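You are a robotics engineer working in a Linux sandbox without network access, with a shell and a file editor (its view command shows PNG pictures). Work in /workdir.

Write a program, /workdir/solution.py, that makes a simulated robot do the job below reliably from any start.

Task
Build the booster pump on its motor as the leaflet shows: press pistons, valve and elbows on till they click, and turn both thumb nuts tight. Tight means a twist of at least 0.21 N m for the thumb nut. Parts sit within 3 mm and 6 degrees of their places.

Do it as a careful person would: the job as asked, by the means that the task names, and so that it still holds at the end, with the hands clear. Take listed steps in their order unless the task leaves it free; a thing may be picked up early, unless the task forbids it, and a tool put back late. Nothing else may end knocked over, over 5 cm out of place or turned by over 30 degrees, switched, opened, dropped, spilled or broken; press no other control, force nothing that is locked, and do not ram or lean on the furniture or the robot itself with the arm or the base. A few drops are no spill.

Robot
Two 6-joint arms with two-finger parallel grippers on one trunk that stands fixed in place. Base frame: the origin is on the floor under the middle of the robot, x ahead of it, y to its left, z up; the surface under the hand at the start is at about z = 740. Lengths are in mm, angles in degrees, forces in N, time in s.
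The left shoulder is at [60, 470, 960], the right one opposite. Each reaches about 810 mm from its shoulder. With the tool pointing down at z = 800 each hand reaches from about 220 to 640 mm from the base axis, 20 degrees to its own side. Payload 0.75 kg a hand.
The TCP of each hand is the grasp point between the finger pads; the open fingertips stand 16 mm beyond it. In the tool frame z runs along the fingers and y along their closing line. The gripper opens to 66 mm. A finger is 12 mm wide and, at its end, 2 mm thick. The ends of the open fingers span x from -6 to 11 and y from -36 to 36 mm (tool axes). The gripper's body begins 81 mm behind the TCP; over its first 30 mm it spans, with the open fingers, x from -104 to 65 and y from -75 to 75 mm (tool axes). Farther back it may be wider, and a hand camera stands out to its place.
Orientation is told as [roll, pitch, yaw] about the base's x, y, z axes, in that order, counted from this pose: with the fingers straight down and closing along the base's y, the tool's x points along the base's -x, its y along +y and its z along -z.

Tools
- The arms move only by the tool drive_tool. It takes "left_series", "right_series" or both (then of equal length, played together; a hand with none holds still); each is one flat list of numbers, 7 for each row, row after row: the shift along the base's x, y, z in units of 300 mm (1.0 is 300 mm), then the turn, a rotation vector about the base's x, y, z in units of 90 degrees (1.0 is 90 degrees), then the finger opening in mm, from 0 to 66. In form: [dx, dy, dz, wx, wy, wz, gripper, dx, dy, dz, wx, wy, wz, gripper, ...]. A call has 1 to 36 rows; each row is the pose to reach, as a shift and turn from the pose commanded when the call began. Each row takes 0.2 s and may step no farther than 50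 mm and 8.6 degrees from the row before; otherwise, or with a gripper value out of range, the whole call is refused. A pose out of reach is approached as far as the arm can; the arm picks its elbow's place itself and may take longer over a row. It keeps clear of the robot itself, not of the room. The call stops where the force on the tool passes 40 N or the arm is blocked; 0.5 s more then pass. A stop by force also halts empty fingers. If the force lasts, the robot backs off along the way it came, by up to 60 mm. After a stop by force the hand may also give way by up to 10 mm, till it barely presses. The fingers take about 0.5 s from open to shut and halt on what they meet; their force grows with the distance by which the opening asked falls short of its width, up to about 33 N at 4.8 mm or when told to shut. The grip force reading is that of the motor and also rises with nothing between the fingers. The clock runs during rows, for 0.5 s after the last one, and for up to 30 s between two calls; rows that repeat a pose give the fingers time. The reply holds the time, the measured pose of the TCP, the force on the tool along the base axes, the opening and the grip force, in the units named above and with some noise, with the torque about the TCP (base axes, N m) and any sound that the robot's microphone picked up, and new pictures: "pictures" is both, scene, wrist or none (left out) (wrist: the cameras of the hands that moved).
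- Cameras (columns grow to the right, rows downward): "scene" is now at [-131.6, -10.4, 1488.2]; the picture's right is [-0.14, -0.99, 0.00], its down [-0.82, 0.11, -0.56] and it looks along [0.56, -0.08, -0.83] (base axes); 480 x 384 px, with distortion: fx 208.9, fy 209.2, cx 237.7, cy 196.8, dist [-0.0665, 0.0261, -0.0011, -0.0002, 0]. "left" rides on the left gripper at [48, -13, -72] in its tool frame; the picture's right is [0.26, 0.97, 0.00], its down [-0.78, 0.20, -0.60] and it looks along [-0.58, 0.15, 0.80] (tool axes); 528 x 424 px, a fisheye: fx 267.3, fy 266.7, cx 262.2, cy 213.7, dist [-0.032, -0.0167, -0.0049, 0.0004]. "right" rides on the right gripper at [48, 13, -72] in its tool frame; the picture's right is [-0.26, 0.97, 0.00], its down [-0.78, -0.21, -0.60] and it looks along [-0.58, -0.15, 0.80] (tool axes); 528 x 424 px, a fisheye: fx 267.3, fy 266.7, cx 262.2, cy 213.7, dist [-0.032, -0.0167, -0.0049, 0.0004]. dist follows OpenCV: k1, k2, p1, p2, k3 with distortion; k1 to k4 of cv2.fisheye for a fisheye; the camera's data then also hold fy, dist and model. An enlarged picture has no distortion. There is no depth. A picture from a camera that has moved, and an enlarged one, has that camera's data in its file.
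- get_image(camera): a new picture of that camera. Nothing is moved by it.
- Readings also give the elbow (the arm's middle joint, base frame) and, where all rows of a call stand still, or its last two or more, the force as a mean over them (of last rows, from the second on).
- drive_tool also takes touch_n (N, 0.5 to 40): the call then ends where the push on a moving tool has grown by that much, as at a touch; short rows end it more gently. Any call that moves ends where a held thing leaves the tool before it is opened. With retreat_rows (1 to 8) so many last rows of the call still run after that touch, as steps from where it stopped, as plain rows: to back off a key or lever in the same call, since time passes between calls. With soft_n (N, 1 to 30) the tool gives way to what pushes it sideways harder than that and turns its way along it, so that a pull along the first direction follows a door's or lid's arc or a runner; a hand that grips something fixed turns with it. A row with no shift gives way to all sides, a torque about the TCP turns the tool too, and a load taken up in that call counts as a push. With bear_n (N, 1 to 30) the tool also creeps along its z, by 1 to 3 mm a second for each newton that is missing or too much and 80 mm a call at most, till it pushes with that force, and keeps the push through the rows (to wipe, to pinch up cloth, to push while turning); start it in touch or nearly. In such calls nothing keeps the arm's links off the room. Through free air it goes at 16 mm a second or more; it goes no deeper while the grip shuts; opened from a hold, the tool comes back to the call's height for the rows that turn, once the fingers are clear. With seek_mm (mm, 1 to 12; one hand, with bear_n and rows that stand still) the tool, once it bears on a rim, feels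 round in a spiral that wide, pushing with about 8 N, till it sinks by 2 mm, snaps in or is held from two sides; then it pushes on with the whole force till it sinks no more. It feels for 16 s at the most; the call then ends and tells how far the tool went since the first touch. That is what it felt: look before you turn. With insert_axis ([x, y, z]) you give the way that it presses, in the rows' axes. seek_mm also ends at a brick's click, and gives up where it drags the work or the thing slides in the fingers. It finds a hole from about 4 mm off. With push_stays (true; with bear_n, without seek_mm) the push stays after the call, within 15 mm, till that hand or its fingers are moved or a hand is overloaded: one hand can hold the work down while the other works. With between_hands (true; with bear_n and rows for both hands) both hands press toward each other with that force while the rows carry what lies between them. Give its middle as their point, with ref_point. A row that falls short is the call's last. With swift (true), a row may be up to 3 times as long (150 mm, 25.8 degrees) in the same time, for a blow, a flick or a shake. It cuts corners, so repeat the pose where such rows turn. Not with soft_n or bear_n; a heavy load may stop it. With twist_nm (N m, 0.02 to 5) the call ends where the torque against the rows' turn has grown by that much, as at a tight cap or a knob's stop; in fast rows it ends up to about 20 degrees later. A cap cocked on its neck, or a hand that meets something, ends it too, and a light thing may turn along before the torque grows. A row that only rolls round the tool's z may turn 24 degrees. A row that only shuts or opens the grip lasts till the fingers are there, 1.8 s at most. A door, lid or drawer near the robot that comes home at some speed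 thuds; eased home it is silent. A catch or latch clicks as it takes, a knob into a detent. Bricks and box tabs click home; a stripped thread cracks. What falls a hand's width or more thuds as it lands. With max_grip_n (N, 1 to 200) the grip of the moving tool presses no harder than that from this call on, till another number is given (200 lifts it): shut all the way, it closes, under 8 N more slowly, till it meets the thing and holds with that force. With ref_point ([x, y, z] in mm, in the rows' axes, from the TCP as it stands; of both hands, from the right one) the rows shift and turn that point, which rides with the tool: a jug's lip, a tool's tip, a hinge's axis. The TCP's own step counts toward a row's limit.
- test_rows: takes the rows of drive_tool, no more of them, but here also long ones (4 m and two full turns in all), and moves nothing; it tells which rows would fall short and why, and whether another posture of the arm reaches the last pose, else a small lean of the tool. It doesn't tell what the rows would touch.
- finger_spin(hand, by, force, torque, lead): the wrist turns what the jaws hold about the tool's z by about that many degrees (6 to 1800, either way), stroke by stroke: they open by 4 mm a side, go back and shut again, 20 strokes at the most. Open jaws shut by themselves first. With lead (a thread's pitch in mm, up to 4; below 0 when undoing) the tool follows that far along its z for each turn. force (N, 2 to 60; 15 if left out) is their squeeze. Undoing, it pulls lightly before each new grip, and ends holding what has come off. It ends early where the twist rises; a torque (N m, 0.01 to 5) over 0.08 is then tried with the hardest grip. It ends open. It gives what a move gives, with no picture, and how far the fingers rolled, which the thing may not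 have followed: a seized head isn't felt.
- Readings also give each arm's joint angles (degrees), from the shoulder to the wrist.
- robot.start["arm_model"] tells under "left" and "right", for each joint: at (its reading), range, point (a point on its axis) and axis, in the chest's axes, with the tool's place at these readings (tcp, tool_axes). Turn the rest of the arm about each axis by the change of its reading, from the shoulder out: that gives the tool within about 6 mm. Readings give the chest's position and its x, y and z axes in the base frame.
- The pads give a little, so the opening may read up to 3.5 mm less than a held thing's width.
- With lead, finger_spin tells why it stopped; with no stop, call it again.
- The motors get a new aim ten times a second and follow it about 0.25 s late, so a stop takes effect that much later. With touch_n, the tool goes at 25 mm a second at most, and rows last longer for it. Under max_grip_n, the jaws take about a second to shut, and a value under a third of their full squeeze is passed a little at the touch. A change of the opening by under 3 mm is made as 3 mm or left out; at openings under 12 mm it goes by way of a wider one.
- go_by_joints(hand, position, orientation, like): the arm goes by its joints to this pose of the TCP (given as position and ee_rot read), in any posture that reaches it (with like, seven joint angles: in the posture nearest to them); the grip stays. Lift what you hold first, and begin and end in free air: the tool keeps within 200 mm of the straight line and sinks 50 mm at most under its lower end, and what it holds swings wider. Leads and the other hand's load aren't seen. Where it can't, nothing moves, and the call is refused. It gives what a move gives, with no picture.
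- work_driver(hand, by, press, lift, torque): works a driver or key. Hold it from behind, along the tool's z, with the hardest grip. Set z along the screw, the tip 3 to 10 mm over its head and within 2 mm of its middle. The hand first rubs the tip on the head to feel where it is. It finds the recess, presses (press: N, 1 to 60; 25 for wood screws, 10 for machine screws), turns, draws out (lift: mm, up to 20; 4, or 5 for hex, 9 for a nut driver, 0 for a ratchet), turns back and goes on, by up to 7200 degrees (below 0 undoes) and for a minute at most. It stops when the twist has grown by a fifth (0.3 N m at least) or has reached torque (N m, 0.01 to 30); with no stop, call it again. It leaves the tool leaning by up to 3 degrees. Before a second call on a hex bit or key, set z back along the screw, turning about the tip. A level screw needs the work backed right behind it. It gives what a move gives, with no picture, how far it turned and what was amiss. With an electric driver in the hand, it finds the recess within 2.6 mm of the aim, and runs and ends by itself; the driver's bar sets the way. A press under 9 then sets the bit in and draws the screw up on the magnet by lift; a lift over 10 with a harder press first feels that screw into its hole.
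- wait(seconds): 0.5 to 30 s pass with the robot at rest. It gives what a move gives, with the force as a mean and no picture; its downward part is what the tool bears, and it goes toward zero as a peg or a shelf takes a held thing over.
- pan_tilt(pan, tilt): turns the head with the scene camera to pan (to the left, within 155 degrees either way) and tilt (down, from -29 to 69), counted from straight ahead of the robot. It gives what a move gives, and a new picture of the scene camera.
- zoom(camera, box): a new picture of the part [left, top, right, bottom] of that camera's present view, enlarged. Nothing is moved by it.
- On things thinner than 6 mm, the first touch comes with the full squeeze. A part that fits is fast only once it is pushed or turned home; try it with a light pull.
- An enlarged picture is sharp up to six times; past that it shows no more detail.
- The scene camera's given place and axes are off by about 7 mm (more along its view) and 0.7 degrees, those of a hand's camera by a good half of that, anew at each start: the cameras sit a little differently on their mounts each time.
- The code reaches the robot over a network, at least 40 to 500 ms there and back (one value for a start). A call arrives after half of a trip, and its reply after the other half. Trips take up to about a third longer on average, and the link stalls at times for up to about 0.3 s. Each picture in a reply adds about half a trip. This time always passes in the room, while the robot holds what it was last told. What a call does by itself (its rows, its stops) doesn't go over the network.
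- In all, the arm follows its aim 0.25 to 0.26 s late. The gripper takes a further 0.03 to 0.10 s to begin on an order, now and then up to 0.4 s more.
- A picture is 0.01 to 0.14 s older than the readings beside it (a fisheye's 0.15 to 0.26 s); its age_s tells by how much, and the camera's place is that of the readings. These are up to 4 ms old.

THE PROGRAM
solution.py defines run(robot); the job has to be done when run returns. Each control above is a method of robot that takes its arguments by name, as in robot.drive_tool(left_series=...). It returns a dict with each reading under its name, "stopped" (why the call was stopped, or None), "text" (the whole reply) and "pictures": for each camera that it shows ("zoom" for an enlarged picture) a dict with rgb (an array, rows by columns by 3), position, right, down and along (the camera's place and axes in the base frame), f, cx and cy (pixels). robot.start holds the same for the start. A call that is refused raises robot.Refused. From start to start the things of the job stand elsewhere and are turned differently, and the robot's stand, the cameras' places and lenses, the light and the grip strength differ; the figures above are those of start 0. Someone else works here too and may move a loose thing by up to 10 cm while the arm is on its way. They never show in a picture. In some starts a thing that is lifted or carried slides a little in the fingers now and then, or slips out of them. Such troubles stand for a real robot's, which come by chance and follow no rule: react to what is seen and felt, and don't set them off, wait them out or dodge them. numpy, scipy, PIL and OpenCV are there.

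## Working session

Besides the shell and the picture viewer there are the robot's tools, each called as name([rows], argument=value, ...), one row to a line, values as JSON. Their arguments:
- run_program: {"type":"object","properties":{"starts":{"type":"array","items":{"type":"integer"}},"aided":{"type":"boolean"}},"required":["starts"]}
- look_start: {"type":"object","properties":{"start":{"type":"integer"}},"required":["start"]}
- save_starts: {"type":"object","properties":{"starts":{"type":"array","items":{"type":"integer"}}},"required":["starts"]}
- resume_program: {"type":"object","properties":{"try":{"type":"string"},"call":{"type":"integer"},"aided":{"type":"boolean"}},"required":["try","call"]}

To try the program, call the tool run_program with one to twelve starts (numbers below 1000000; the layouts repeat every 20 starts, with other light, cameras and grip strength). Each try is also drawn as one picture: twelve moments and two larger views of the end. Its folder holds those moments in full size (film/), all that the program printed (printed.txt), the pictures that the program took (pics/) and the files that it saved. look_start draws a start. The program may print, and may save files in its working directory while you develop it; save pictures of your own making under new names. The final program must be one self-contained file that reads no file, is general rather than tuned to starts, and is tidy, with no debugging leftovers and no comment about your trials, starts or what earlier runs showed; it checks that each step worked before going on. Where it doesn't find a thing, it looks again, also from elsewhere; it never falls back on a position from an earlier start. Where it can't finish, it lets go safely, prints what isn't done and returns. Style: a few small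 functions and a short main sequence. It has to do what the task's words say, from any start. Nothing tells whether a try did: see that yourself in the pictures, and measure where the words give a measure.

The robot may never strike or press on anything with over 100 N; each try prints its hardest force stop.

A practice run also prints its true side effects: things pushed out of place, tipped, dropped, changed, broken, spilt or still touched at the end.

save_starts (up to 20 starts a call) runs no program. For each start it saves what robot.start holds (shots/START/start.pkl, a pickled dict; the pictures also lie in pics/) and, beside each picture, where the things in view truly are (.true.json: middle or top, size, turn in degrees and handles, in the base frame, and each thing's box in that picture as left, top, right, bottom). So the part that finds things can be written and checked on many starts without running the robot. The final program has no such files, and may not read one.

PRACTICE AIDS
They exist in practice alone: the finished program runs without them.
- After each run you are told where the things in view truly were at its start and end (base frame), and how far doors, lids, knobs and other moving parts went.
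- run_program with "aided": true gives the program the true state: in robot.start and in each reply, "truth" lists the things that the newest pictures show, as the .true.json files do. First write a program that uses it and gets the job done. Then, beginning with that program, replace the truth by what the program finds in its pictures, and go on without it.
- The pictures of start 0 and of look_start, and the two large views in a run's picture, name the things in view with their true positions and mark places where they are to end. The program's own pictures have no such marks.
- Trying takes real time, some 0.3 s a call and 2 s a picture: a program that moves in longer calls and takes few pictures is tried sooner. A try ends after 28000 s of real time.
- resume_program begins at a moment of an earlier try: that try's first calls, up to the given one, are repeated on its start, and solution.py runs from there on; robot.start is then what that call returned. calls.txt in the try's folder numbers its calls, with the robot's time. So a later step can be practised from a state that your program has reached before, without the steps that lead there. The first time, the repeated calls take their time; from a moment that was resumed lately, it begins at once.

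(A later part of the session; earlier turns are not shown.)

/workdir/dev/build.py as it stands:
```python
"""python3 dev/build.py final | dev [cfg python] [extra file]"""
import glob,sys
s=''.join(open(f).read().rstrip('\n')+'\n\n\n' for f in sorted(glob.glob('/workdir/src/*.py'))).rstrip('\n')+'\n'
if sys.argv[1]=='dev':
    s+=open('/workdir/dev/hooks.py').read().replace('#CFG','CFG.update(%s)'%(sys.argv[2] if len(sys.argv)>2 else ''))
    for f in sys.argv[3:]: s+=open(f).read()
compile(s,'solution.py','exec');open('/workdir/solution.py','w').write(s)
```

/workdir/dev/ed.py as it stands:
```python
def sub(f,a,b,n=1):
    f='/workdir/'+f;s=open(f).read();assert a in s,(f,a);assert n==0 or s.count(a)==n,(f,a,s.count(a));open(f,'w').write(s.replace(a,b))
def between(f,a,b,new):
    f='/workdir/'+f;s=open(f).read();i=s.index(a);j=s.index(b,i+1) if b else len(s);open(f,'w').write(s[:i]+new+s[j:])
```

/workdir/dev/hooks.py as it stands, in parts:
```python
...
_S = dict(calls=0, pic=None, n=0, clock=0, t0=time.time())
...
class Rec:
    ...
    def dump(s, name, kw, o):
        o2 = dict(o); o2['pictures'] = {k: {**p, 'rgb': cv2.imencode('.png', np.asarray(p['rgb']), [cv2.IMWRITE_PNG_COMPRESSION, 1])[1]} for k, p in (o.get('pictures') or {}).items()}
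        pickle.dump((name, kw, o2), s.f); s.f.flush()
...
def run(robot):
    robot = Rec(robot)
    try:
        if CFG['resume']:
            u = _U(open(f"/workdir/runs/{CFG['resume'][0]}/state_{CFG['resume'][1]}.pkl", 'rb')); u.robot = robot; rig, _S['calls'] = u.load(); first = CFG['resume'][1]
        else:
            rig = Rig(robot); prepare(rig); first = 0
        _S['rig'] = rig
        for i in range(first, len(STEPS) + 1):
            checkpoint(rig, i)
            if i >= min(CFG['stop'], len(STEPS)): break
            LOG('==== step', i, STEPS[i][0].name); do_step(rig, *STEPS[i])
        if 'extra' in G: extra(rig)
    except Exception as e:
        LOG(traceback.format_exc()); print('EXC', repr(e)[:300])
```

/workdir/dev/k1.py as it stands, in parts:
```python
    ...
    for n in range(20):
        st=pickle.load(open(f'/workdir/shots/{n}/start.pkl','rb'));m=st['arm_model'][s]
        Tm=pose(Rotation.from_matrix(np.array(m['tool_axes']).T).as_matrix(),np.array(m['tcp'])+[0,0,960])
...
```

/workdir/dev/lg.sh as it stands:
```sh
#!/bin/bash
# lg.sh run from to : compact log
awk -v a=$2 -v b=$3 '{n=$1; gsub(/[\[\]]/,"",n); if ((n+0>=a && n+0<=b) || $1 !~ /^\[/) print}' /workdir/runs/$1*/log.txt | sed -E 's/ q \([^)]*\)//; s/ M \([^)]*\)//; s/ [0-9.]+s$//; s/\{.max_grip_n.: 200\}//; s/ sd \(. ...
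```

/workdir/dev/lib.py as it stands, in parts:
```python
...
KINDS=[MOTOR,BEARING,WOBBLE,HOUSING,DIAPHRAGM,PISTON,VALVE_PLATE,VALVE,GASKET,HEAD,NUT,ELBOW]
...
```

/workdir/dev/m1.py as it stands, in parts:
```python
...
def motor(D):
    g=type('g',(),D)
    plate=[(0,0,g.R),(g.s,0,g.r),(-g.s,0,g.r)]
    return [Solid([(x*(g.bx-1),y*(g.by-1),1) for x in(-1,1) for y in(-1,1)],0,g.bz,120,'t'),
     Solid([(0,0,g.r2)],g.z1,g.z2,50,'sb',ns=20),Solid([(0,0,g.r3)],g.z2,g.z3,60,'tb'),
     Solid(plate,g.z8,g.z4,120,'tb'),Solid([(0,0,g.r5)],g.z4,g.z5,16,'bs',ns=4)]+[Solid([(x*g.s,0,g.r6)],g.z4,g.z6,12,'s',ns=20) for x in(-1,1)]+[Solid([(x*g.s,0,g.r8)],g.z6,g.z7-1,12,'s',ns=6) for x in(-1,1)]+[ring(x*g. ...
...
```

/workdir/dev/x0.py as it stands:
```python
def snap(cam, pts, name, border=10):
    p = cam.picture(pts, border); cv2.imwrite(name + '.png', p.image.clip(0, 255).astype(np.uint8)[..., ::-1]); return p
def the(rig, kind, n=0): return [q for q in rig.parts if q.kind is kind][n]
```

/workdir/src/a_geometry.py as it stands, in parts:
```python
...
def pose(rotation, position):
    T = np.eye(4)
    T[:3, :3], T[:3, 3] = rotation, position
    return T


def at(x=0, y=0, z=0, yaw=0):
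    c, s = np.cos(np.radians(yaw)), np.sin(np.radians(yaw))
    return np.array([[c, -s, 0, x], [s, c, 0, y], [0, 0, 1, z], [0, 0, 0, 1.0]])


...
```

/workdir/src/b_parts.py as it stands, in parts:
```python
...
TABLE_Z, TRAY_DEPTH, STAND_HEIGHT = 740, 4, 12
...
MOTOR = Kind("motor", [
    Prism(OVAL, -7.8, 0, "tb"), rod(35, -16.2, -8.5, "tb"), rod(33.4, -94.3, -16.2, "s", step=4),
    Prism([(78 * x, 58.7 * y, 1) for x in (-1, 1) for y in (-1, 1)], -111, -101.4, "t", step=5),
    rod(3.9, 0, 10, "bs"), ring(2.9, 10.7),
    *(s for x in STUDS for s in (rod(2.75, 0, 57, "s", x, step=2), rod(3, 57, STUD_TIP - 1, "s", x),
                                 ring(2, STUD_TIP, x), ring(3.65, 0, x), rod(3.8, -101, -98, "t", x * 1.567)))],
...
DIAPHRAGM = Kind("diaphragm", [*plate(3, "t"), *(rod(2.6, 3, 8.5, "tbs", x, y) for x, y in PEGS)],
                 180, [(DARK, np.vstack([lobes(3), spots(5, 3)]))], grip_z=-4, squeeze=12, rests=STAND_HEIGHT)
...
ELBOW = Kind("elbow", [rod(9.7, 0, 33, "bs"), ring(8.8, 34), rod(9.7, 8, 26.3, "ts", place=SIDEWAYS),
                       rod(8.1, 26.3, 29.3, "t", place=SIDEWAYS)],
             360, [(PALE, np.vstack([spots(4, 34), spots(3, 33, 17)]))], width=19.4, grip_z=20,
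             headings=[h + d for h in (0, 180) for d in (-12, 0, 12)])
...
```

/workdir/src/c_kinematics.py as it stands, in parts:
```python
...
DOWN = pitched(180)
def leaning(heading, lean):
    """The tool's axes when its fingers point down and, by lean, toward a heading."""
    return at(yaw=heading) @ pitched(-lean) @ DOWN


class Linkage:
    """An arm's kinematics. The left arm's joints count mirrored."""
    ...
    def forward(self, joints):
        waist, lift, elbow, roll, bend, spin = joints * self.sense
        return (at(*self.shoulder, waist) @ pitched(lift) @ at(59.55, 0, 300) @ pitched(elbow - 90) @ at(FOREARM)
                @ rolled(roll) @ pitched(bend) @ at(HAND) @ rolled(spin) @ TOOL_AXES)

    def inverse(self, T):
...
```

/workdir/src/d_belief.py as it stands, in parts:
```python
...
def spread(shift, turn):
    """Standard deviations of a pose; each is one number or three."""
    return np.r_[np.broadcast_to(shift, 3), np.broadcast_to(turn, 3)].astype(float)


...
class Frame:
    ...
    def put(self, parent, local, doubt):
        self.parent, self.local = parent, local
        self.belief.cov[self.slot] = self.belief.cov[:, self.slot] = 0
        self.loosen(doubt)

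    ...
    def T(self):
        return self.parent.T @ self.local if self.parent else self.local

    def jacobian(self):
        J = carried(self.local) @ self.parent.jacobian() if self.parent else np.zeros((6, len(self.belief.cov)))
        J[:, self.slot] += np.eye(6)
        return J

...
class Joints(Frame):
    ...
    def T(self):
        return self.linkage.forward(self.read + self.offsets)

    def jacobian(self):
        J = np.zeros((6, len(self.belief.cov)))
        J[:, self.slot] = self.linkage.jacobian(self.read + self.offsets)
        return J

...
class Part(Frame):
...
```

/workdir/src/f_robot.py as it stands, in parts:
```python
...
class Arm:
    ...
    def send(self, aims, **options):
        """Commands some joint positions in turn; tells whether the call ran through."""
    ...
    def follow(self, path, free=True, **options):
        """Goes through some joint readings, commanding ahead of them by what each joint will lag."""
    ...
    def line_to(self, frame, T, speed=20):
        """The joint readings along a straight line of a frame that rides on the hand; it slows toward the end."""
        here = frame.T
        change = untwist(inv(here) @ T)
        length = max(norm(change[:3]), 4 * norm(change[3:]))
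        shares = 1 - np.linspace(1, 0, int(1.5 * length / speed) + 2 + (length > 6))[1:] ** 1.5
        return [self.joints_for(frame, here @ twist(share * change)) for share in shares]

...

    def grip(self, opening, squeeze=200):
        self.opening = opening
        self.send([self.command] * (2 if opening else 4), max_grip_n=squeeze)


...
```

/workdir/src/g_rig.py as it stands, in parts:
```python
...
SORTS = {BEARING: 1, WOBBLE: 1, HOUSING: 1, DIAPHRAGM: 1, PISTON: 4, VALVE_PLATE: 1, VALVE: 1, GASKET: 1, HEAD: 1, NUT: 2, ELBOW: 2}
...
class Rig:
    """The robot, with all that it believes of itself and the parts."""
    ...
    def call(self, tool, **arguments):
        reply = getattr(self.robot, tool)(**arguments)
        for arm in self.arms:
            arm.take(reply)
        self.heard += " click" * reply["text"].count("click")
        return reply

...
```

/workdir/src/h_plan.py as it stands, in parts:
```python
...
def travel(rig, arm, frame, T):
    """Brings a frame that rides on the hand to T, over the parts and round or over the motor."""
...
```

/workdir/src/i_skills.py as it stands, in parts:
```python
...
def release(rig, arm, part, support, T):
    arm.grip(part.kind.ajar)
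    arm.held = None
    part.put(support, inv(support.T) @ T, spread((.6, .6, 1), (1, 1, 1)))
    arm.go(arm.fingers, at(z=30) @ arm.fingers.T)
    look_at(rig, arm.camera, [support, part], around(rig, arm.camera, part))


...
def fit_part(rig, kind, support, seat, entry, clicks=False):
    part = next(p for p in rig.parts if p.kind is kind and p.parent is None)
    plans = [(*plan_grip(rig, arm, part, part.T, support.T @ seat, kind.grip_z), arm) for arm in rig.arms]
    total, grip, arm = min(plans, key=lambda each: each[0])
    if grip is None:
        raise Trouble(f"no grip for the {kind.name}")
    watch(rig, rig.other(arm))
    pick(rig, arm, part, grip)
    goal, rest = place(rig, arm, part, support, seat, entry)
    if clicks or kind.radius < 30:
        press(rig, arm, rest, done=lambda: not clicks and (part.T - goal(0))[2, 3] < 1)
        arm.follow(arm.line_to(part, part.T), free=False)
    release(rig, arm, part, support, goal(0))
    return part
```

View /tmp/m.png

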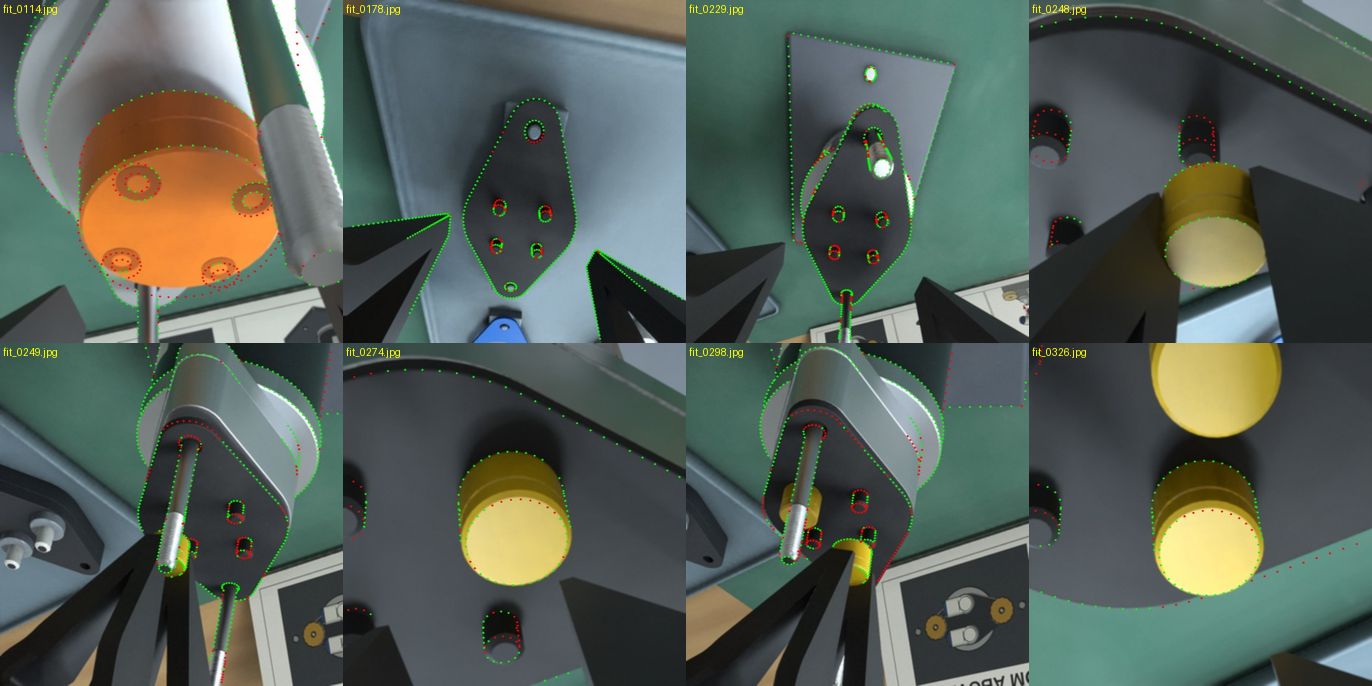

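```bash
cd /workdir
cat > dev/j1.py <<'E'
from lib import *
def load(run):
    f=open(glob.glob(f'/workdir/runs/{run}*/replies.pkl')[0],'rb');L=[]
    while 1:
        try: L.append(pickle.load(f))
        except EOFError: return L
def rp(o,s): return pose(Rotation.from_euler('xyz',o[s+'_ee_rot'],degrees=True).as_matrix(),o[s+'_position'])@DOWN
def series(run,side):
    L=load(run);lk=Linkage([60,470 if side=='left' else -470,960]);out=[]
    C=rp(L[0][2],side);C[:3,:3]=DOWN[:3,:3]
    for i,(n,kw,o) in enumerate(L):
        if side+'_position' not in o: continue
        rows=kw.get(side+'_series');path=[]
        if rows:
            for r in np.reshape(rows,(-1,7)):
                path.append(pose(Rotation.from_rotvec(r[3:6]*90,degrees=True).as_matrix()@C[:3,:3],C[:3,3]+r[:3]*300))
            C=path[-1]
        q=lk.inverse(rp(o,side));J=lk.jacobian(q);R=lk.forward(q)[:3,:3]
        tau=np.degrees((R@J[:3]).T@o[side+'_ft_force'])/1000+(R@J[3:]).T@o[side+'_torque']
        out.append(dict(i=i,t=o['clock'],q=q,c=lk.inverse(C),n=len(path),tau=tau,name=n))
    return out
if __name__=='__main__':
    S=series('009',sys.argv[1])
    for a,b in zip(S,S[1:]):
        if int(sys.argv[2])<=b['i']<=int(sys.argv[3]):
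            print(b['i'],f"{b['t']-a['t']:.1f} n{b['n']}",' | '.join(f"{b['c'][j]-a['c'][j]:5.2f} {b['q'][j]-a['q'][j]:5.2f} {b['c'][j]-b['q'][j]:5.2f} {b['tau'][j]:5.1f}" for j in (0,1,2,4)))
E
cd dev; echo "dcmd dread cmd-read tau"; python3 j1.py left 131 166; python3 j1.py right 33 66
```

```text
dcmd dread cmd-read tau
131 1.1 n1  0.11  0.13  0.23  -0.5 |  0.18  0.30 -1.91   1.7 | -0.43 -0.60  2.95   2.2 |  0.25  0.31 -2.47   1.7
132 1.3 n1  0.15  0.26  0.12   0.3 | -3.78 -2.52 -3.17  -0.2 |  4.74  5.23  2.46  -1.5 | -3.05 -3.52 -1.99  -1.6
133 1.3 n2 -0.41 -0.06 -0.23  -0.1 | -0.37 -0.28 -3.25   1.6 | -1.44 -0.61  1.63   0.7 |  1.24  0.92 -1.67  -0.2
136 2.9 n2 -0.26 -0.36 -0.13  -0.1 |  1.82 -0.15 -1.28   1.4 | -0.02 -0.19  1.79   2.1 | -0.80 -0.43 -2.04   1.7
137 1.3 n2  0.39  0.02  0.23  -0.1 |  0.61  0.33 -0.99  -0.4 |  0.83  0.58  2.04  -0.3 |  0.12 -0.26 -1.66  -0.2
138 1.1 n1  0.05  0.06  0.23   0.2 |  0.29  0.08 -0.78   1.0 | -0.91  0.24  0.89   1.3 |  0.38  0.02 -1.31   1.0
139 1.1 n1  0.01  0.06  0.18  -0.0 |  0.25  0.36 -0.90   1.7 | -0.44 -0.56  1.01   2.3 |  0.21  0.24 -1.34   1.8
142 2.8 n1 -0.35 -0.04 -0.13   0.5 | -1.57  0.09 -2.56  -0.5 |  1.46  0.16  2.31  -1.7 | -1.04 -0.58 -1.81  -1.7
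143 1.2 n1 -0.01 -0.09 -0.05   0.4 | -0.15 -0.09 -2.61  -0.1 |  0.33  0.47  2.18  -1.2 |  0.06 -0.04 -1.71  -1.4
144 1.3 n1  0.35  0.02  0.28  -0.5 | -0.10 -0.05 -2.67  -0.3 |  0.02  0.54  1.66  -1.9 |  0.08 -0.16 -1.47  -2.1
145 1.1 n1  0.05  0.15  0.18  -0.1 | -0.11 -0.10 -2.68   1.8 | -1.04 -0.51  1.13   0.9 |  0.40  0.54 -1.61  -0.0
146 1.0 n1 -0.44 -0.05 -0.21   0.1 |  0.00  0.00 -2.68   0.5 |  0.01 -1.38  2.53  -0.5 | -0.66  0.08 -2.36  -0.9
147 1.4 n2 -0.02 -0.18 -0.06   0.2 |  0.04  0.05 -2.69  -0.1 |  1.05  1.66  1.92  -1.7 | -0.26 -0.94 -1.68  -2.0
148 1.0 n1  0.50  0.17  0.27   0.1 | -0.06 -0.17 -2.58   1.9 | -1.12 -1.00  1.80   1.4 |  0.93  1.04 -1.78   0.4
149 1.2 n1 -0.02  0.09  0.16  -0.1 |  1.73  0.30 -1.15  -0.4 |  1.20  0.52  2.47  -0.6 | -0.71 -0.65 -1.85  -0.4
150 1.1 n1 -0.37 -0.06 -0.16  -0.1 | -1.72  0.11 -2.98   0.1 |  0.65  0.22  2.90  -1.3 | -0.32  0.03 -2.19  -1.6
151 1.0 n1  0.00 -0.01 -0.15   0.6 | -0.05 -0.03 -2.99  -0.3 |  0.47  0.35  3.02  -1.6 | -0.42 -0.32 -2.30  -1.7
152 1.1 n1  0.00 -0.05 -0.09   0.0 | -0.04 -0.04 -3.00   0.3 |  0.46  0.71  2.78  -1.5 | -0.42 -0.49 -2.23  -1.9
153 1.0 n1  0.01  0.00 -0.09  -0.5 | -0.04  0.02 -3.06  -0.4 |  0.46  0.45  2.78  -1.7 | -0.42 -0.46 -2.19  -1.7
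154 1.4 n1  0.01  0.05 -0.12  -0.4 | -0.07 -0.12 -3.00   0.2 |  1.08  1.63  2.23  -1.7 | -1.02 -1.40 -1.80  -2.0
155 1.2 n1 -0.01 -0.02 -0.11  -0.1 | -0.04 -0.27 -2.77   0.4 |  1.02  1.46  1.80  -1.2 | -0.99 -1.23 -1.56  -1.6
156 1.2 n1 -0.01 -0.05 -0.07  -0.2 | -0.01  0.02 -2.79  -0.3 |  0.96  0.58  2.18  -2.0 | -0.96 -0.58 -1.94  -2.0
157 1.1 n1  0.39  0.03  0.29  -0.4 |  0.02 -0.04 -2.73  -0.5 |  0.91  0.57  2.53  -1.9 | -0.94 -0.69 -2.18  -1.9
158 1.0 n1  0.01  0.16  0.14  -0.1 |  0.05 -0.01 -2.68   0.0 |  0.87  1.46  1.94  -1.7 | -0.92 -1.35 -1.75  -1.8
159 1.2 n1 -0.39 -0.09 -0.16   0.4 |  0.07 -0.08 -2.52  -0.1 |  0.82  0.89  1.87  -1.8 | -0.89 -0.88 -1.76  -1.9
160 1.0 n1  0.00 -0.04 -0.12  -0.1 |  0.10  0.01 -2.44  -0.3 |  0.78  1.01  1.64  -1.9 | -0.88 -1.06 -1.58  -1.8
161 1.1 n1 -0.02 -0.04 -0.10  -0.1 |  0.04  0.11 -2.51   0.6 |  0.74  0.22  2.16  -1.1 | -0.86 -0.50 -1.93  -1.4
162 1.1 n1  0.02  0.02 -0.10  -0.4 |  1.74 -0.11 -0.66  -0.2 |  0.70  1.32  1.53  -0.3 | -0.84 -1.32 -1.45  -0.2
163 1.1 n1  0.00 -0.02 -0.08  -0.0 |  0.16  0.20 -0.70  -0.8 |  0.67  1.01  1.19  -1.2 | -0.82 -1.11 -1.16  -0.8
164 1.2 n1  0.02 -0.02 -0.04  -0.0 |  0.16  0.03 -0.57   0.4 |  0.03  0.27  0.95  -0.1 | -0.83 -0.53 -1.46  -0.2
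165 1.1 n1  0.36  0.09  0.23   0.1 |  0.21  0.07 -0.44  -0.1 |  1.20  1.29  0.87  -1.0 | -0.78 -1.36 -0.88  -0.9
166 1.2 n1 -0.38 -0.01 -0.14  -0.0 |  0.20  0.02 -0.26   0.4 | -0.22  0.28  0.37  -0.2 | -0.08 -0.29 -0.66  -0.5
34 2.0 n2 -0.09 -0.31 -0.18  -0.1 |  0.82  0.72  0.59  -0.5 |  0.01 -0.05 -0.75   0.5 | -0.91 -1.07 -0.89   0.7
35 1.3 n2  0.46  0.37 -0.09   0.0 |  1.50  1.43  0.67   0.2 | -0.15 -0.03 -0.86   1.0 | -1.02 -0.93 -0.98   0.7
36 1.1 n1 -0.36 -0.03 -0.42  -0.2 |  0.49  0.43  0.73  -0.1 | -0.09 -0.14 -0.81   0.3 | -0.37 -0.57 -0.79   0.4
37 1.1 n1 -0.10 -0.13 -0.39  -0.3 |  0.06  0.15  0.63   0.0 |  0.04 -0.03 -0.74   0.4 |  0.69  0.16 -0.26   0.1
38 1.1 n1 -0.00 -0.07 -0.32   0.1 | -1.25 -0.02 -0.60   0.1 |  0.69 -0.02 -0.02  -0.3 |  0.02  0.44 -0.67  -0.4
39 1.0 n1  0.29  0.09 -0.12   0.2 | -0.04 -0.00 -0.63   0.3 |  0.07  0.35 -0.30  -0.9 | -0.57 -0.44 -0.80  -0.7
40 1.1 n1 -0.02  0.05 -0.19  -0.1 | -0.04 -0.08 -0.58   0.6 | -0.93 -0.70 -0.54   0.4 |  0.02  0.05 -0.84  -0.2
41 1.1 n1 -0.28 -0.22 -0.25  -0.0 |  1.25  0.03  0.64  -0.4 |  0.89  0.57 -0.22  -0.3 | -0.03 -0.15 -0.72   0.1
42 1.1 n1  0.33 -0.02  0.09  -0.5 |  0.01  0.02  0.63   0.0 | -0.61 -0.23 -0.60   1.0 |  0.59  0.51 -0.65   0.6
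43 1.0 n1  0.12  0.22 -0.00  -0.1 | -0.01  0.04  0.59  -0.2 |  0.54 -0.00 -0.06  -0.2 | -0.70 -0.18 -1.16   0.0
44 1.9 n4  0.00  0.12 -0.13   0.3 |  0.00 -0.01  0.59  -2.0 |  0.00  0.14 -0.19  -1.3 |  0.00 -0.18 -0.98   0.2
45 2.0 n5  0.00  0.04 -0.17   0.2 | -7.28 -5.97 -0.71   0.5 |  0.40  0.70 -0.50  -1.0 |  5.48  4.72 -0.22  -1.1
46 1.5 n3 -0.00  0.04 -0.21   0.3 | -1.96 -1.69 -0.98   0.5 | -0.68 -0.65 -0.53   0.1 |  1.89  2.31 -0.64  -0.4
47 5.7 n24  1.06  0.74  0.11  -0.4 | -6.63 -7.68  0.07   0.2 | -22.74 -22.88 -0.40   1.1 | -17.09 -16.52 -1.21   0.8
48 3.1 n11  0.34  0.26  0.19   0.3 |  2.41  2.25  0.22  -0.3 |  1.34  1.19 -0.25  -0.3 | -18.47 -19.08 -0.60  -0.0
49 2.0 n6  0.81  0.52  0.47  -0.2 |  3.95  3.99  0.18  -0.7 |  5.69  5.44  0.00  -0.1 | -8.92 -8.55 -0.97   0.1
50 1.3 n2  0.29  0.47  0.29  -0.6 |  0.76  0.73  0.21  -1.0 |  0.95  0.78  0.17  -0.5 | -1.84 -1.64 -1.18  -0.0
51 1.1 n1 -0.43  0.01 -0.15  -0.2 |  0.02 -0.01  0.24  -0.5 |  0.13  0.43 -0.13  -0.3 | -0.15 -0.54 -0.79  -0.0
54 3.2 n2 -0.16 -0.34  0.04  -0.2 |  0.58  0.38  0.44  -0.2 |  0.17  0.30 -0.27  -0.2 | -0.56 -0.59 -0.77  -0.0
55 1.1 n1  0.47  0.27  0.24  -0.3 |  0.17  0.32  0.28   0.2 | -0.47 -0.03 -0.70   1.2 |  0.55  0.45 -0.67   0.6
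56 1.0 n1 -0.41 -0.01 -0.16   0.1 | -1.30  0.01 -1.02   1.0 | -0.10 -0.39 -0.41   0.9 | -0.62 -0.24 -1.05   0.5
57 1.1 n1 -0.09 -0.11 -0.13   0.5 | -0.08 -0.03 -1.07   0.3 |  0.57  0.03  0.13  -1.0 | -0.10 -0.19 -0.96  -0.6
58 1.1 n1  0.00 -0.01 -0.12   0.2 | -0.06 -0.01 -1.12   0.3 |  0.16  0.03  0.27  -0.8 |  0.06 -0.01 -0.90  -0.5
59 1.1 n1  0.01 -0.03 -0.09   0.2 | -0.05 -0.03 -1.14   0.6 |  0.14  0.22  0.19  -0.7 |  0.06 -0.01 -0.83  -0.5
62 2.6 n1  0.35  0.07  0.19   0.4 |  1.48 -0.05  0.39  -1.0 |  0.09  0.85 -0.57  -0.6 | -0.37 -0.79 -0.40  -0.1
63 1.1 n1 -0.37 -0.08 -0.10   0.5 |  0.18  0.14  0.43   0.5 | -1.04 -0.47 -1.14   1.2 |  0.81  0.52 -0.11   0.6
64 1.0 n1  0.36  0.18  0.09   0.1 |  0.08  0.03  0.49   0.3 | -0.22 -0.30 -1.06   1.0 |  0.06  0.38 -0.43   0.5
65 1.1 n1 -0.37 -0.21 -0.08  -0.0 |  0.06  0.23  0.32   0.3 |  0.01 -0.22 -0.83   1.2 | -0.43  0.05 -0.91   0.7
66 1.1 n1  0.31 -0.04  0.27  -0.2 |  0.03 -0.02  0.37  -0.7 |  0.71  0.14 -0.26  -0.8 | -0.60 -0.84 -0.67  -0.3
```

```bash
cd /workdir; cat > dev/x1.py <<'E'
def extra(rig):
    a = rig.right
    travel(rig, a, a.fingers, at(430, -40, 960) @ leaning(45, 20))
    out = []
    def step(d, n=1, tag=''):
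        a.send([a.command + d] * n); out.append((tag, a.command.copy(), a.joints.read.copy(), a.force, a.torque, _S['clock']))
    one = np.array([1, -1, 1, 1, -1, 1.])
    step(one * 1.5, 3, 'pre')
    for i in range(6): step(0 * one, 1, 'still')
    for i in range(16): step(.1 * one, 1, 'diag.1')
    for i in range(10): step(.1 * one, 4, 'diag.1x4')
    for i in range(16): step(-.15 * one, 1, 'back.15')
    for i in range(10): step(-.4 * one, 1, 'back.4')
    for j in (1, 2, 4, 0):
        for s in (1, -1):
            for i in range(6): step(np.eye(6)[j] * .35 * s * one[j], 1, f'j{j}{s}')
    pickle.dump(out, open('id.pkl', 'wb'))
E
python3 dev/build.py dev "stop=3,resume=('009_start0',3)" dev/x0.py dev/x1.py
```

```text
(no output)
```

resume_program(try="009_start0", call=170)

```text
start 0: the program ran to its end; ended at 290 s after 1 calls; force stops 0; side effects: none; picture: runs/013_start0/film.png
truly, at the start (base frame, mm): pump motor middle [400.0, 9.0, 832.0], turned -31.0 degrees; cam bearing middle [345.0, -252.0, 750.0], turned 2.0 degrees; wobble plate middle [484.0, -285.0, 752.0], turned 2.0 degrees; drive housing middle [312.0, 335.0, 754.0], turned 1.0 degrees; diaphragm middle [314.0, 231.0, 756.0], turned 1.0 degrees; valve plate middle [438.0, 337.0, 754.0], turned 1.0 degrees; head gasket middle [440.0, 233.0, 753.0], turned 1.0 degrees; pump head middle [452.0, -212.0, 762.0], turned 2.0 degrees; piston middle [293.0, -202.0, 749.0], turned -88.0 degrees; piston middle [295.0, -254.0, 749.0], turned -88.0 degrees; piston middle [297.0, -306.0, 749.0], turned -88.0 degrees; piston middle [299.0, -358.0, 749.0], turned -88.0 degrees; outlet valve middle [343.0, -200.0, 750.0], turned -88.0 degrees; thumb nut middle [347.0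, -304.0, 751.0], turned 92.0 degrees; pump elbow middle [410.0, -293.0, 761.0], turned -88.0 degrees; thumb nut middle [349.0, -356.0, 751.0], turned 92.0 degrees
truly, at the end (base frame, mm): pump motor middle [400.0, 9.0, 832.0], turned -31.0 degrees; wobble plate middle [401.0, 10.0, 868.0], turned -31.0 degrees; drive housing middle [401.0, 9.0, 862.0], turned -31.0 degrees; diaphragm middle [314.0, 231.0, 756.0], turned 1.0 degrees; valve plate middle [438.0, 337.0, 754.0], turned 1.0 degrees; head gasket middle [440.0, 233.0, 753.0], turned 1.0 degrees; pump head middle [452.0, -212.0, 762.0], turned 2.0 degrees; piston middle [293.0, -202.0, 749.0], turned -88.0 degrees; piston middle [295.0, -254.0, 749.0], turned -88.0 degrees; piston middle [297.0, -306.0, 749.0], turned -88.0 degrees; piston middle [299.0, -358.0, 749.0], turned -88.0 degrees; outlet valve middle [343.0, -200.0, 750.0], turned -88.0 degrees; thumb nut middle [347.0, -304.0, 751.0], turned 92.0 degrees; pump elbow middle [410.0, -293.0, 761.0], turned -88.0 degrees; thumb nut middle [349.0, -356.0, 751.0], turned 92.0 degrees; pump elbow middle [442.0, -350.0, 761.0], turned -88.0 degrees
EXC Trouble('the right arm was stopped')
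```

```bash
cd /workdir; python3 - <<'E'
import pickle,numpy as np
o=pickle.load(open('runs/013_start0/id.pkl','rb'))
print(o[0][2].round(1))
for a,b in zip(o,o[1:]):
    print(f"{b[0]:8}",' '.join(f'{x:5.2f}' for x in b[1]-b[2]),'| d',' '.join(f'{x:5.2f}' for x in b[2]-a[2]))
E
```

```text
Traceback (most recent call last):
  File "<stdin>", line 2, in <module>
FileNotFoundError: [Errno 2] No such file or directory: 'runs/013_start0/id.pkl'
```

```bash
cd /workdir; grep STOPPED runs/013_start0/log.txt; sed -i 's/^    a = rig.right/    a = rig.right; park(rig, rig.left)/' dev/x1.py; python3 dev/build.py dev "stop=3,resume=('009_start0',3)" dev/x0.py dev/x1.py
```

```text
(no output)
```

resume_program(try="009_start0", call=170)

```text
start 0: the program ran to its end; ended at 421 s after 110 calls; force stops 0; side effects: none; picture: runs/014_start0/film.png
truly, at the start (base frame, mm): pump motor middle [400.0, 9.0, 832.0], turned -31.0 degrees; cam bearing middle [345.0, -252.0, 750.0], turned 2.0 degrees; wobble plate middle [484.0, -285.0, 752.0], turned 2.0 degrees; drive housing middle [312.0, 335.0, 754.0], turned 1.0 degrees; diaphragm middle [314.0, 231.0, 756.0], turned 1.0 degrees; valve plate middle [438.0, 337.0, 754.0], turned 1.0 degrees; head gasket middle [440.0, 233.0, 753.0], turned 1.0 degrees; pump head middle [452.0, -212.0, 762.0], turned 2.0 degrees; piston middle [293.0, -202.0, 749.0], turned -88.0 degrees; piston middle [295.0, -254.0, 749.0], turned -88.0 degrees; piston middle [297.0, -306.0, 749.0], turned -88.0 degrees; piston middle [299.0, -358.0, 749.0], turned -88.0 degrees; outlet valve middle [343.0, -200.0, 750.0], turned -88.0 degrees; thumb nut middle [347.0, -304.0, 751.0], turned 92.0 degrees; pump elbow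 middle [410.0, -293.0, 761.0], turned -88.0 degrees; thumb nut middle [349.0, -356.0, 751.0], turned 92.0 degrees
truly, at the end (base frame, mm): pump motor middle [400.0, 9.0, 832.0], turned -31.0 degrees; wobble plate middle [401.0, 10.0, 868.0], turned -31.0 degrees; drive housing middle [401.0, 9.0, 862.0], turned -31.0 degrees; diaphragm middle [314.0, 231.0, 756.0], turned 1.0 degrees; valve plate middle [438.0, 337.0, 754.0], turned 1.0 degrees; head gasket middle [440.0, 233.0, 753.0], turned 1.0 degrees; pump head middle [452.0, -212.0, 762.0], turned 2.0 degrees; piston middle [293.0, -202.0, 749.0], turned -88.0 degrees; piston middle [295.0, -254.0, 749.0], turned -88.0 degrees; piston middle [297.0, -306.0, 749.0], turned -88.0 degrees; piston middle [299.0, -358.0, 749.0], turned -88.0 degrees; outlet valve middle [343.0, -200.0, 750.0], turned -88.0 degrees; thumb nut middle [347.0, -304.0, 751.0], turned 92.0 degrees; pump elbow middle [410.0, -293.0, 761.0], turned -88.0 degrees; thumb nut middle [349.0, -356.0, 751.0], turned 92.0 degrees; pump elbow middle [442.0, -350.0, 761.0], turned -88.0 degrees
```

```bash
cd /workdir; python3 - <<'E'
import pickle,numpy as np
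o=pickle.load(open('runs/014_start0/id.pkl','rb'))
print(o[0][2].round(1))
for a,b in zip(o,o[1:]):
    print(f"{b[0]:8}",' '.join(f'{x*100:4.0f}' for x in b[1]-b[2]),'| d',' '.join(f'{x*100:3.0f}' for x in b[2]-a[2]))
E
```

```text
[52.8 29.8 68.1 -5.9 64.8  6.6]
still      30  -75  -25  -92  -26   91 | d   1  -1   2  -0  -1   1
still      30  -68  -39  -90   -9   89 | d   0  -7  14  -2 -17   2
still      30  -65  -44  -90   -7   88 | d   0  -3   5  -0  -2   0
still      30  -65  -44  -90   -7   88 | d   0   0   0   0   0   0
still      30  -64  -43  -90   -9   89 | d   0  -0  -1   0   2  -0
still      30  -61  -48  -90   -7   88 | d   0  -3   5  -0  -2   0
diag.1     37  -73  -36  -73  -20   74 | d   2   1  -2  -7   3  24
diag.1     28  -80  -56  -63   -4   54 | d  19  -2  31   0 -26  30
diag.1     17  -86  -67  -56    1   43 | d  21  -4  20   3 -15  20
diag.1     21  -95  -78  -48   31   36 | d   6  -1  21   2 -39  18
diag.1     34 -102  -69  -50   20   54 | d  -3  -3   1  12   1  -8
diag.1     20  -98  -78  -31   23   36 | d  24 -14  19 -10 -13  28
diag.1     29 -108  -59 -100    2   53 | d   1  -0  -8  80  11  -7
diag.1     37 -109  -61  -88    5   60 | d   1  -9  12  -2 -12   3
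diag.1     27 -118  -44  -75  -14   59 | d  21  -0  -7  -3   8  11
diag.1     35  -97  -67  -90   10   67 | d   2 -32  33  25 -34   2
diag.1     45 -103  -60  -80    1   77 | d   0  -3   4  -0  -0   0
diag.1     34 -116  -42  -74  -16   70 | d  21   2  -8   4   6  17
diag.1     40 -100  -75  -70   12   76 | d   4 -25  42   6 -38   4
diag.1     29 -101  -76  -62   14   67 | d  21  -9  11   2 -12  19
diag.1     37 -104  -78  -55   29   66 | d   2  -7  12   3 -25  11
diag.1     35 -115  -60  -52   13   69 | d  12   1  -8   7   6   7
diag.1x4   40 -117  -59  -95   -1   61 | d   5  -9   9  52   4  18
diag.1x4   47 -118  -57  -85   -2   77 | d   3  -9   8   1  -9  -6
diag.1x4   50 -106  -53  -89   -5   78 | d   7 -21   6  13  -7   9
diag.1x4   40 -109  -54  -70   -4   64 | d  21  -7  10  -9 -12  24
diag.1x4   34 -104  -80  -68   29   52 | d  15 -15  36   9 -43  22
diag.1x4   46 -104  -79  -65   29   57 | d  -1 -10   9   6 -10   5
diag.1x4   21 -101  -82  -56   19   44 | d  35 -13  13   2  -0  23
diag.1x4   32  -84  -92  -49   32   48 | d  -2 -28  20   3 -23   6
diag.1x4   24  -82 -100  -41   38   41 | d  18 -12  18   2 -16  16
diag.1x4   32  -87  -86  -87   27   48 | d   2  -5  -4  55   1   4
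back.15    22  -70 -100 -119   42   55 | d  -5  -2  -0  17  -0 -23
back.15    17  -52 -101 -131   19   49 | d -10  -3 -15  -3  39  -9
back.15     7  -37 -111  -86   30   29 | d  -4  -0  -5 -60   4   5
back.15    21  -22 -118 -113   39   48 | d -30  -0  -8  11   6 -34
back.15    26   -4 -140 -122   68   49 | d -20  -3   7  -5 -14 -16
back.15    15    7 -128 -104   26   33 | d  -4   4 -26 -34  57   1
back.15    27   29 -145 -109   45   49 | d -27  -7   2 -10  -5 -31
back.15    25   40 -140 -110   43   50 | d -13   4 -20 -13  17 -17
back.15    16   54 -145 -100   56   49 | d  -6   1 -11 -25   2 -13
back.15    27   68 -155 -114   68   58 | d -26   1  -5  -1   3 -24
back.15    25   59 -138 -111   33   58 | d -13  24 -32 -18  50 -15
back.15    28   61 -135 -114   43   64 | d -18  14 -18 -12   5 -21
back.15    23   62 -128 -123   39   57 | d -10  13 -22  -6  19  -8
back.15    10   79 -153  -94   58   52 | d  -2  -1  10 -44  -4  -9
back.15    25   81 -156 -107   65   55 | d -30  13 -11  -2   8 -18
back.15    23   68 -133 -121   31   55 | d -13  28 -38  -0  49 -15
back.4     27   77 -176 -118   84   55 | d -44  31   3 -43 -13 -40
back.4     15   45 -118  -99   34   51 | d -28  71 -98 -60  90 -36
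back.4     20   78 -150 -106   66   60 | d -45   7  -8 -32   8 -49
back.4     22   97 -170 -116   71   70 | d -42  21 -20 -30  35 -50
back.4     33   80 -153 -103   61   71 | d -51  56 -57 -52  49 -41
back.4     36   71 -155 -120   67   76 | d -43  50 -38 -24  35 -45
back.4     38   81 -162 -135   68   81 | d -42  29 -33 -25  39 -45
back.4     16   76 -166 -105   68   64 | d -17  45 -37 -70  40 -23
back.4      8   67 -144  -96   49   55 | d -33  49 -61 -49  59 -31
back.4     42   64 -147 -126   56   88 | d -74  43 -37 -10  33 -73
j11        43   33 -145 -105   49   82 | d  -1  -4  -3 -21   8   6
j11        41   -2 -143 -105   47   81 | d   2  -0  -2  -0   2   1
j11        41  -32 -121 -104   18   75 | d   0  -5 -22  -1  28   6
j11        34  -67 -118  -92   14   64 | d   7   0  -3 -12   5  11
j11        34  -91 -112  -92   18   63 | d   0 -11  -5  -0  -4   1
j11        35 -109 -109  -92   17   65 | d  -2 -17  -4   1   1  -2
j1-1       32  -66 -114  -90   33   58 | d   4  -8   5  -2 -17   7
j1-1       32  -29 -112 -101   31   62 | d   0  -2  -1  11   3  -4
j1-1       32    5 -107 -102   26   64 | d  -1   1  -5   1   4  -2
j1-1       32   41 -110  -90   37   58 | d   0  -1   3 -12 -11   7
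j1-1       35   55  -99  -89   26   52 | d  -3  21 -11  -1  11   6
j1-1       35   87 -107  -90   49   58 | d   0   3   8   1 -22  -7
j21        35   58  -70 -109   45   57 | d  -0  28  -2  19   4   2
j21        36   61  -92  -79   50   55 | d  -1  -3  57 -30  -4   1
j21        37   64 -123  -97   61   52 | d  -1  -4  65  18 -11   4
j21        36   52  -86 -108   42   58 | d   1  12  -1  12  19  -7
j21        35   51  -63  -77   14   50 | d   1   2  12 -31  28   8
j21        36   47  -65  -88   16   55 | d  -1   3  38  11  -2  -5
j2-1       39   40  -85  -99  -23   58 | d  -2   7 -16  11  39  -3
j2-1       35   45 -126  -92   32   72 | d   4  -4   6  -8 -55 -14
j2-1       36   40 -135  -96   13   88 | d  -1   5 -26   4  19 -16
j2-1       35   38 -122  -96    7   88 | d   1   2 -48   1   6  -0
j2-1       34   35 -111  -97    3   88 | d   1   3 -47   1   4   0
j2-1       35   38 -149  -97   13   87 | d  -1  -3   3  -0 -10   1
j41        35   36 -114 -106   15   84 | d   1   2 -35   9 -37   3
j41        32   38 -121 -105   26   83 | d   3  -1   7  -1 -46   0
j41        32   34 -116 -105   -0   81 | d   0   4  -5  -1  -9   2
j41        32   37 -117 -104  -17   79 | d  -1  -3   1  -1 -18   3
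j41        34   23  -97 -106  -36   89 | d  -2  13 -19   3 -16 -10
j41        33   31 -101 -105  -46   84 | d   1  -8   4  -2 -25   5
j4-1       34   29 -102 -105   43   85 | d  -0   2   1   0 -55  -2
j4-1       34   27 -107 -104   44   81 | d   0   2   5  -1  34   5
j4-1       37   27 -112 -106   44   90 | d  -3  -0   5   3  35  -9
j4-1       36   30 -116 -104   70   80 | d   1  -3   5  -3  10  10
j4-1       33   31 -115 -106   53   86 | d   3  -1  -1   2  52  -6
j4-1       37   31 -118 -107   29   90 | d  -4  -1   2   2  58  -4
j01        37   23 -105  -91   10   62 | d  35   8 -13 -16  19  28
j01        42   29 -112  -91    1   64 | d  30  -6   7   0   9  -1
j01        37   29 -102 -104   24   75 | d  39   0 -10  12 -22 -11
j01        48   27 -104 -105   29   81 | d  24   2   2   1  -5  -6
j01        50   20  -71 -107  -17   86 | d  33   7 -33   2  46  -5
j01        26   20  -71  -75  -19   75 | d  59  -1   0 -32   2  11
j0-1       30   24  -92  -92   17   65 | d -39  -3  21  16 -36  10
j0-1       30   27  -97 -108   33   93 | d -35  -3   5  17 -16 -28
j0-1       19   18  -87 -107   22   88 | d -23   9  -9  -1  11   5
j0-1       27   22  -92 -108   23   91 | d -44  -4   5   1  -1  -4
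j0-1       18   19  -86 -108   -1   91 | d -26   3  -6   0  24   0
j0-1       11   24  -94  -88    3   91 | d -28  -4   8 -20  -4   1
```

```bash
cd /workdir
cd dev; python3 - <<'E'
from ed import *
sub('src/g_rig.py','''        self.heard += " click" * reply["text"].count("click")
''','''        self.heard += str(reply.get("heard", ""))
''')
sub('src/i_skills.py','''        arm.follow(arm.line_to(part, part.T), free=False)
    release''','''    arm.relax()
    release''')
sub('src/f_robot.py','''    def grip(self''','''    def relax(self):
        self.send([self.joints.read - self.sag])

    def grip(self''')
sub('src/i_skills.py','spread((.6, .6, 1), (1, 1, 1)))','spread((.6, .6, .2), (.1, .1, 1)))')
sub('dev/hooks.py',"        _S['rig'] = rig\n","        _S['rig'] = rig\n        if 'pre' in G: pre(rig)\n")
E
cat > x1.py <<'E'
def pre(rig):
    the(rig, DIAPHRAGM).put(rig.motor, at(z=20), spread((.6, .6, .2), (.1, .1, 1)))
E
cd ..; python3 dev/build.py dev "stop=12,resume=('012_start0',6)" dev/x0.py dev/x1.py; tail -1 runs/012_start0/calls.txt
```

```text
326 504.7 s zoom
```

resume_program(try="012_start0", call=326)

```text
start 0: the program ran to its end; ended at 568 s after 46 calls; force stops 1, the hardest at 49 N; side effects: none; picture: runs/015_start0/film.png
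truly, at the start (base frame, mm): pump motor middle [400.0, 9.0, 832.0], turned -31.0 degrees; cam bearing middle [345.0, -252.0, 750.0], turned 2.0 degrees; wobble plate middle [484.0, -285.0, 752.0], turned 2.0 degrees; drive housing middle [312.0, 335.0, 754.0], turned 1.0 degrees; diaphragm middle [314.0, 231.0, 756.0], turned 1.0 degrees; valve plate middle [438.0, 337.0, 754.0], turned 1.0 degrees; head gasket middle [440.0, 233.0, 753.0], turned 1.0 degrees; pump head middle [452.0, -212.0, 762.0], turned 2.0 degrees; piston middle [293.0, -202.0, 749.0], turned -88.0 degrees; piston middle [295.0, -254.0, 749.0], turned -88.0 degrees; piston middle [297.0, -306.0, 749.0], turned -88.0 degrees; piston middle [299.0, -358.0, 749.0], turned -88.0 degrees; outlet valve middle [343.0, -200.0, 750.0], turned -88.0 degrees; thumb nut middle [347.0, -304.0, 751.0], turned 92.0 degrees; pump elbow middle [410.0, -293.0, 761.0], turned -88.0 degrees; thumb nut middle [349.0, -356.0, 751.0], turned 92.0 degrees
truly, at the end (base frame, mm): pump motor middle [400.0, 9.0, 832.0], turned -31.0 degrees; cam bearing middle [401.0, 9.0, 858.0], turned 135.0 degrees; wobble plate middle [401.0, 9.0, 864.0], turned -31.0 degrees; drive housing middle [401.0, 10.0, 862.0], turned -31.0 degrees; diaphragm middle [401.0, 10.0, 876.0], turned -31.0 degrees; valve plate middle [438.0, 337.0, 754.0], turned 1.0 degrees; head gasket middle [440.0, 233.0, 753.0], turned 1.0 degrees; pump head middle [452.0, -212.0, 762.0], turned 2.0 degrees; piston middle [405.0, -5.0, 880.0], turned -178.0 degrees; piston middle [295.0, -254.0, 749.0], turned -88.0 degrees; piston middle [386.0, 6.0, 880.0], turned -109.0 degrees; piston middle [397.0, 25.0, 880.0], turned 71.0 degrees; outlet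 valve middle [343.0, -200.0, 750.0], turned -88.0 degrees; thumb nut middle [347.0, -304.0, 751.0], turned 92.0 degrees; pump elbow middle [410.0, -293.0, 761.0], turned -88.0 degrees; thumb nut middle [349.0, -356.0, 751.0], turned 92.0 degrees
EXC Trouble('no grip for the piston')
```

```bash
cd /workdir; cat > dev/fake.py <<'E'
from lib import *
class FakeRobot:
    def __init__(s,n): s.start=pickle.load(open(f'/workdir/shots/{n}/start.pkl','rb'))
NAMES={k.name:k for k in KINDS};NAMES['pump motor']=MOTOR;NAMES['pump elbow']=ELBOW
def all_things(n):
    T={}
    for c in ('scene','left','right'):
        for t in json.load(open(f'/workdir/shots/{n}/pics/000_{c}.true.json'))['things']: T[(t['name'],tuple(t['centre']))]=t
    return list(T.values())
def true_pose(t):
    k=NAMES[t['name']];T=at(*t['centre'][:2],TABLE_Z+k.rests,t['yaw'])
    return T@at(-9.8) if k is ELBOW else T
REF=None
def fake_rig(n):
    rig=Rig(FakeRobot(n));things=all_things(n)
    things.sort(key=lambda t:KINDS.index(NAMES[t['name']]))
    for t in things:
        p=Part(rig.belief,NAMES[t['name']]);p.put(None,true_pose(t),spread(0,0));rig.parts.append(p)
    rig.motor=rig.parts[0];return rig
if __name__=='__main__':
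    for n in range(20):
        r=fake_rig(n);print(n,len(r.parts),collections.Counter(SORTS)-collections.Counter(p.kind for p in r.parts) and [k.name for k in (collections.Counter(SORTS)-collections.Counter(p.kind for p in r.parts)).elements()])
E
cd dev; python3 fake.py
```

```text
0 16 ['elbow']
1 16 ['elbow']
2 16 ['elbow']
3 16 ['elbow']
4 16 ['elbow']
5 16 ['elbow']
6 16 ['elbow']
7 16 ['elbow']
8 16 ['elbow']
9 16 ['elbow']
10 16 ['elbow']
11 16 ['elbow']
12 16 ['elbow']
13 16 ['elbow']
14 16 ['elbow']
15 16 ['elbow']
16 16 ['elbow']
17 16 ['elbow']
18 16 ['elbow']
19 16 ['elbow']
```

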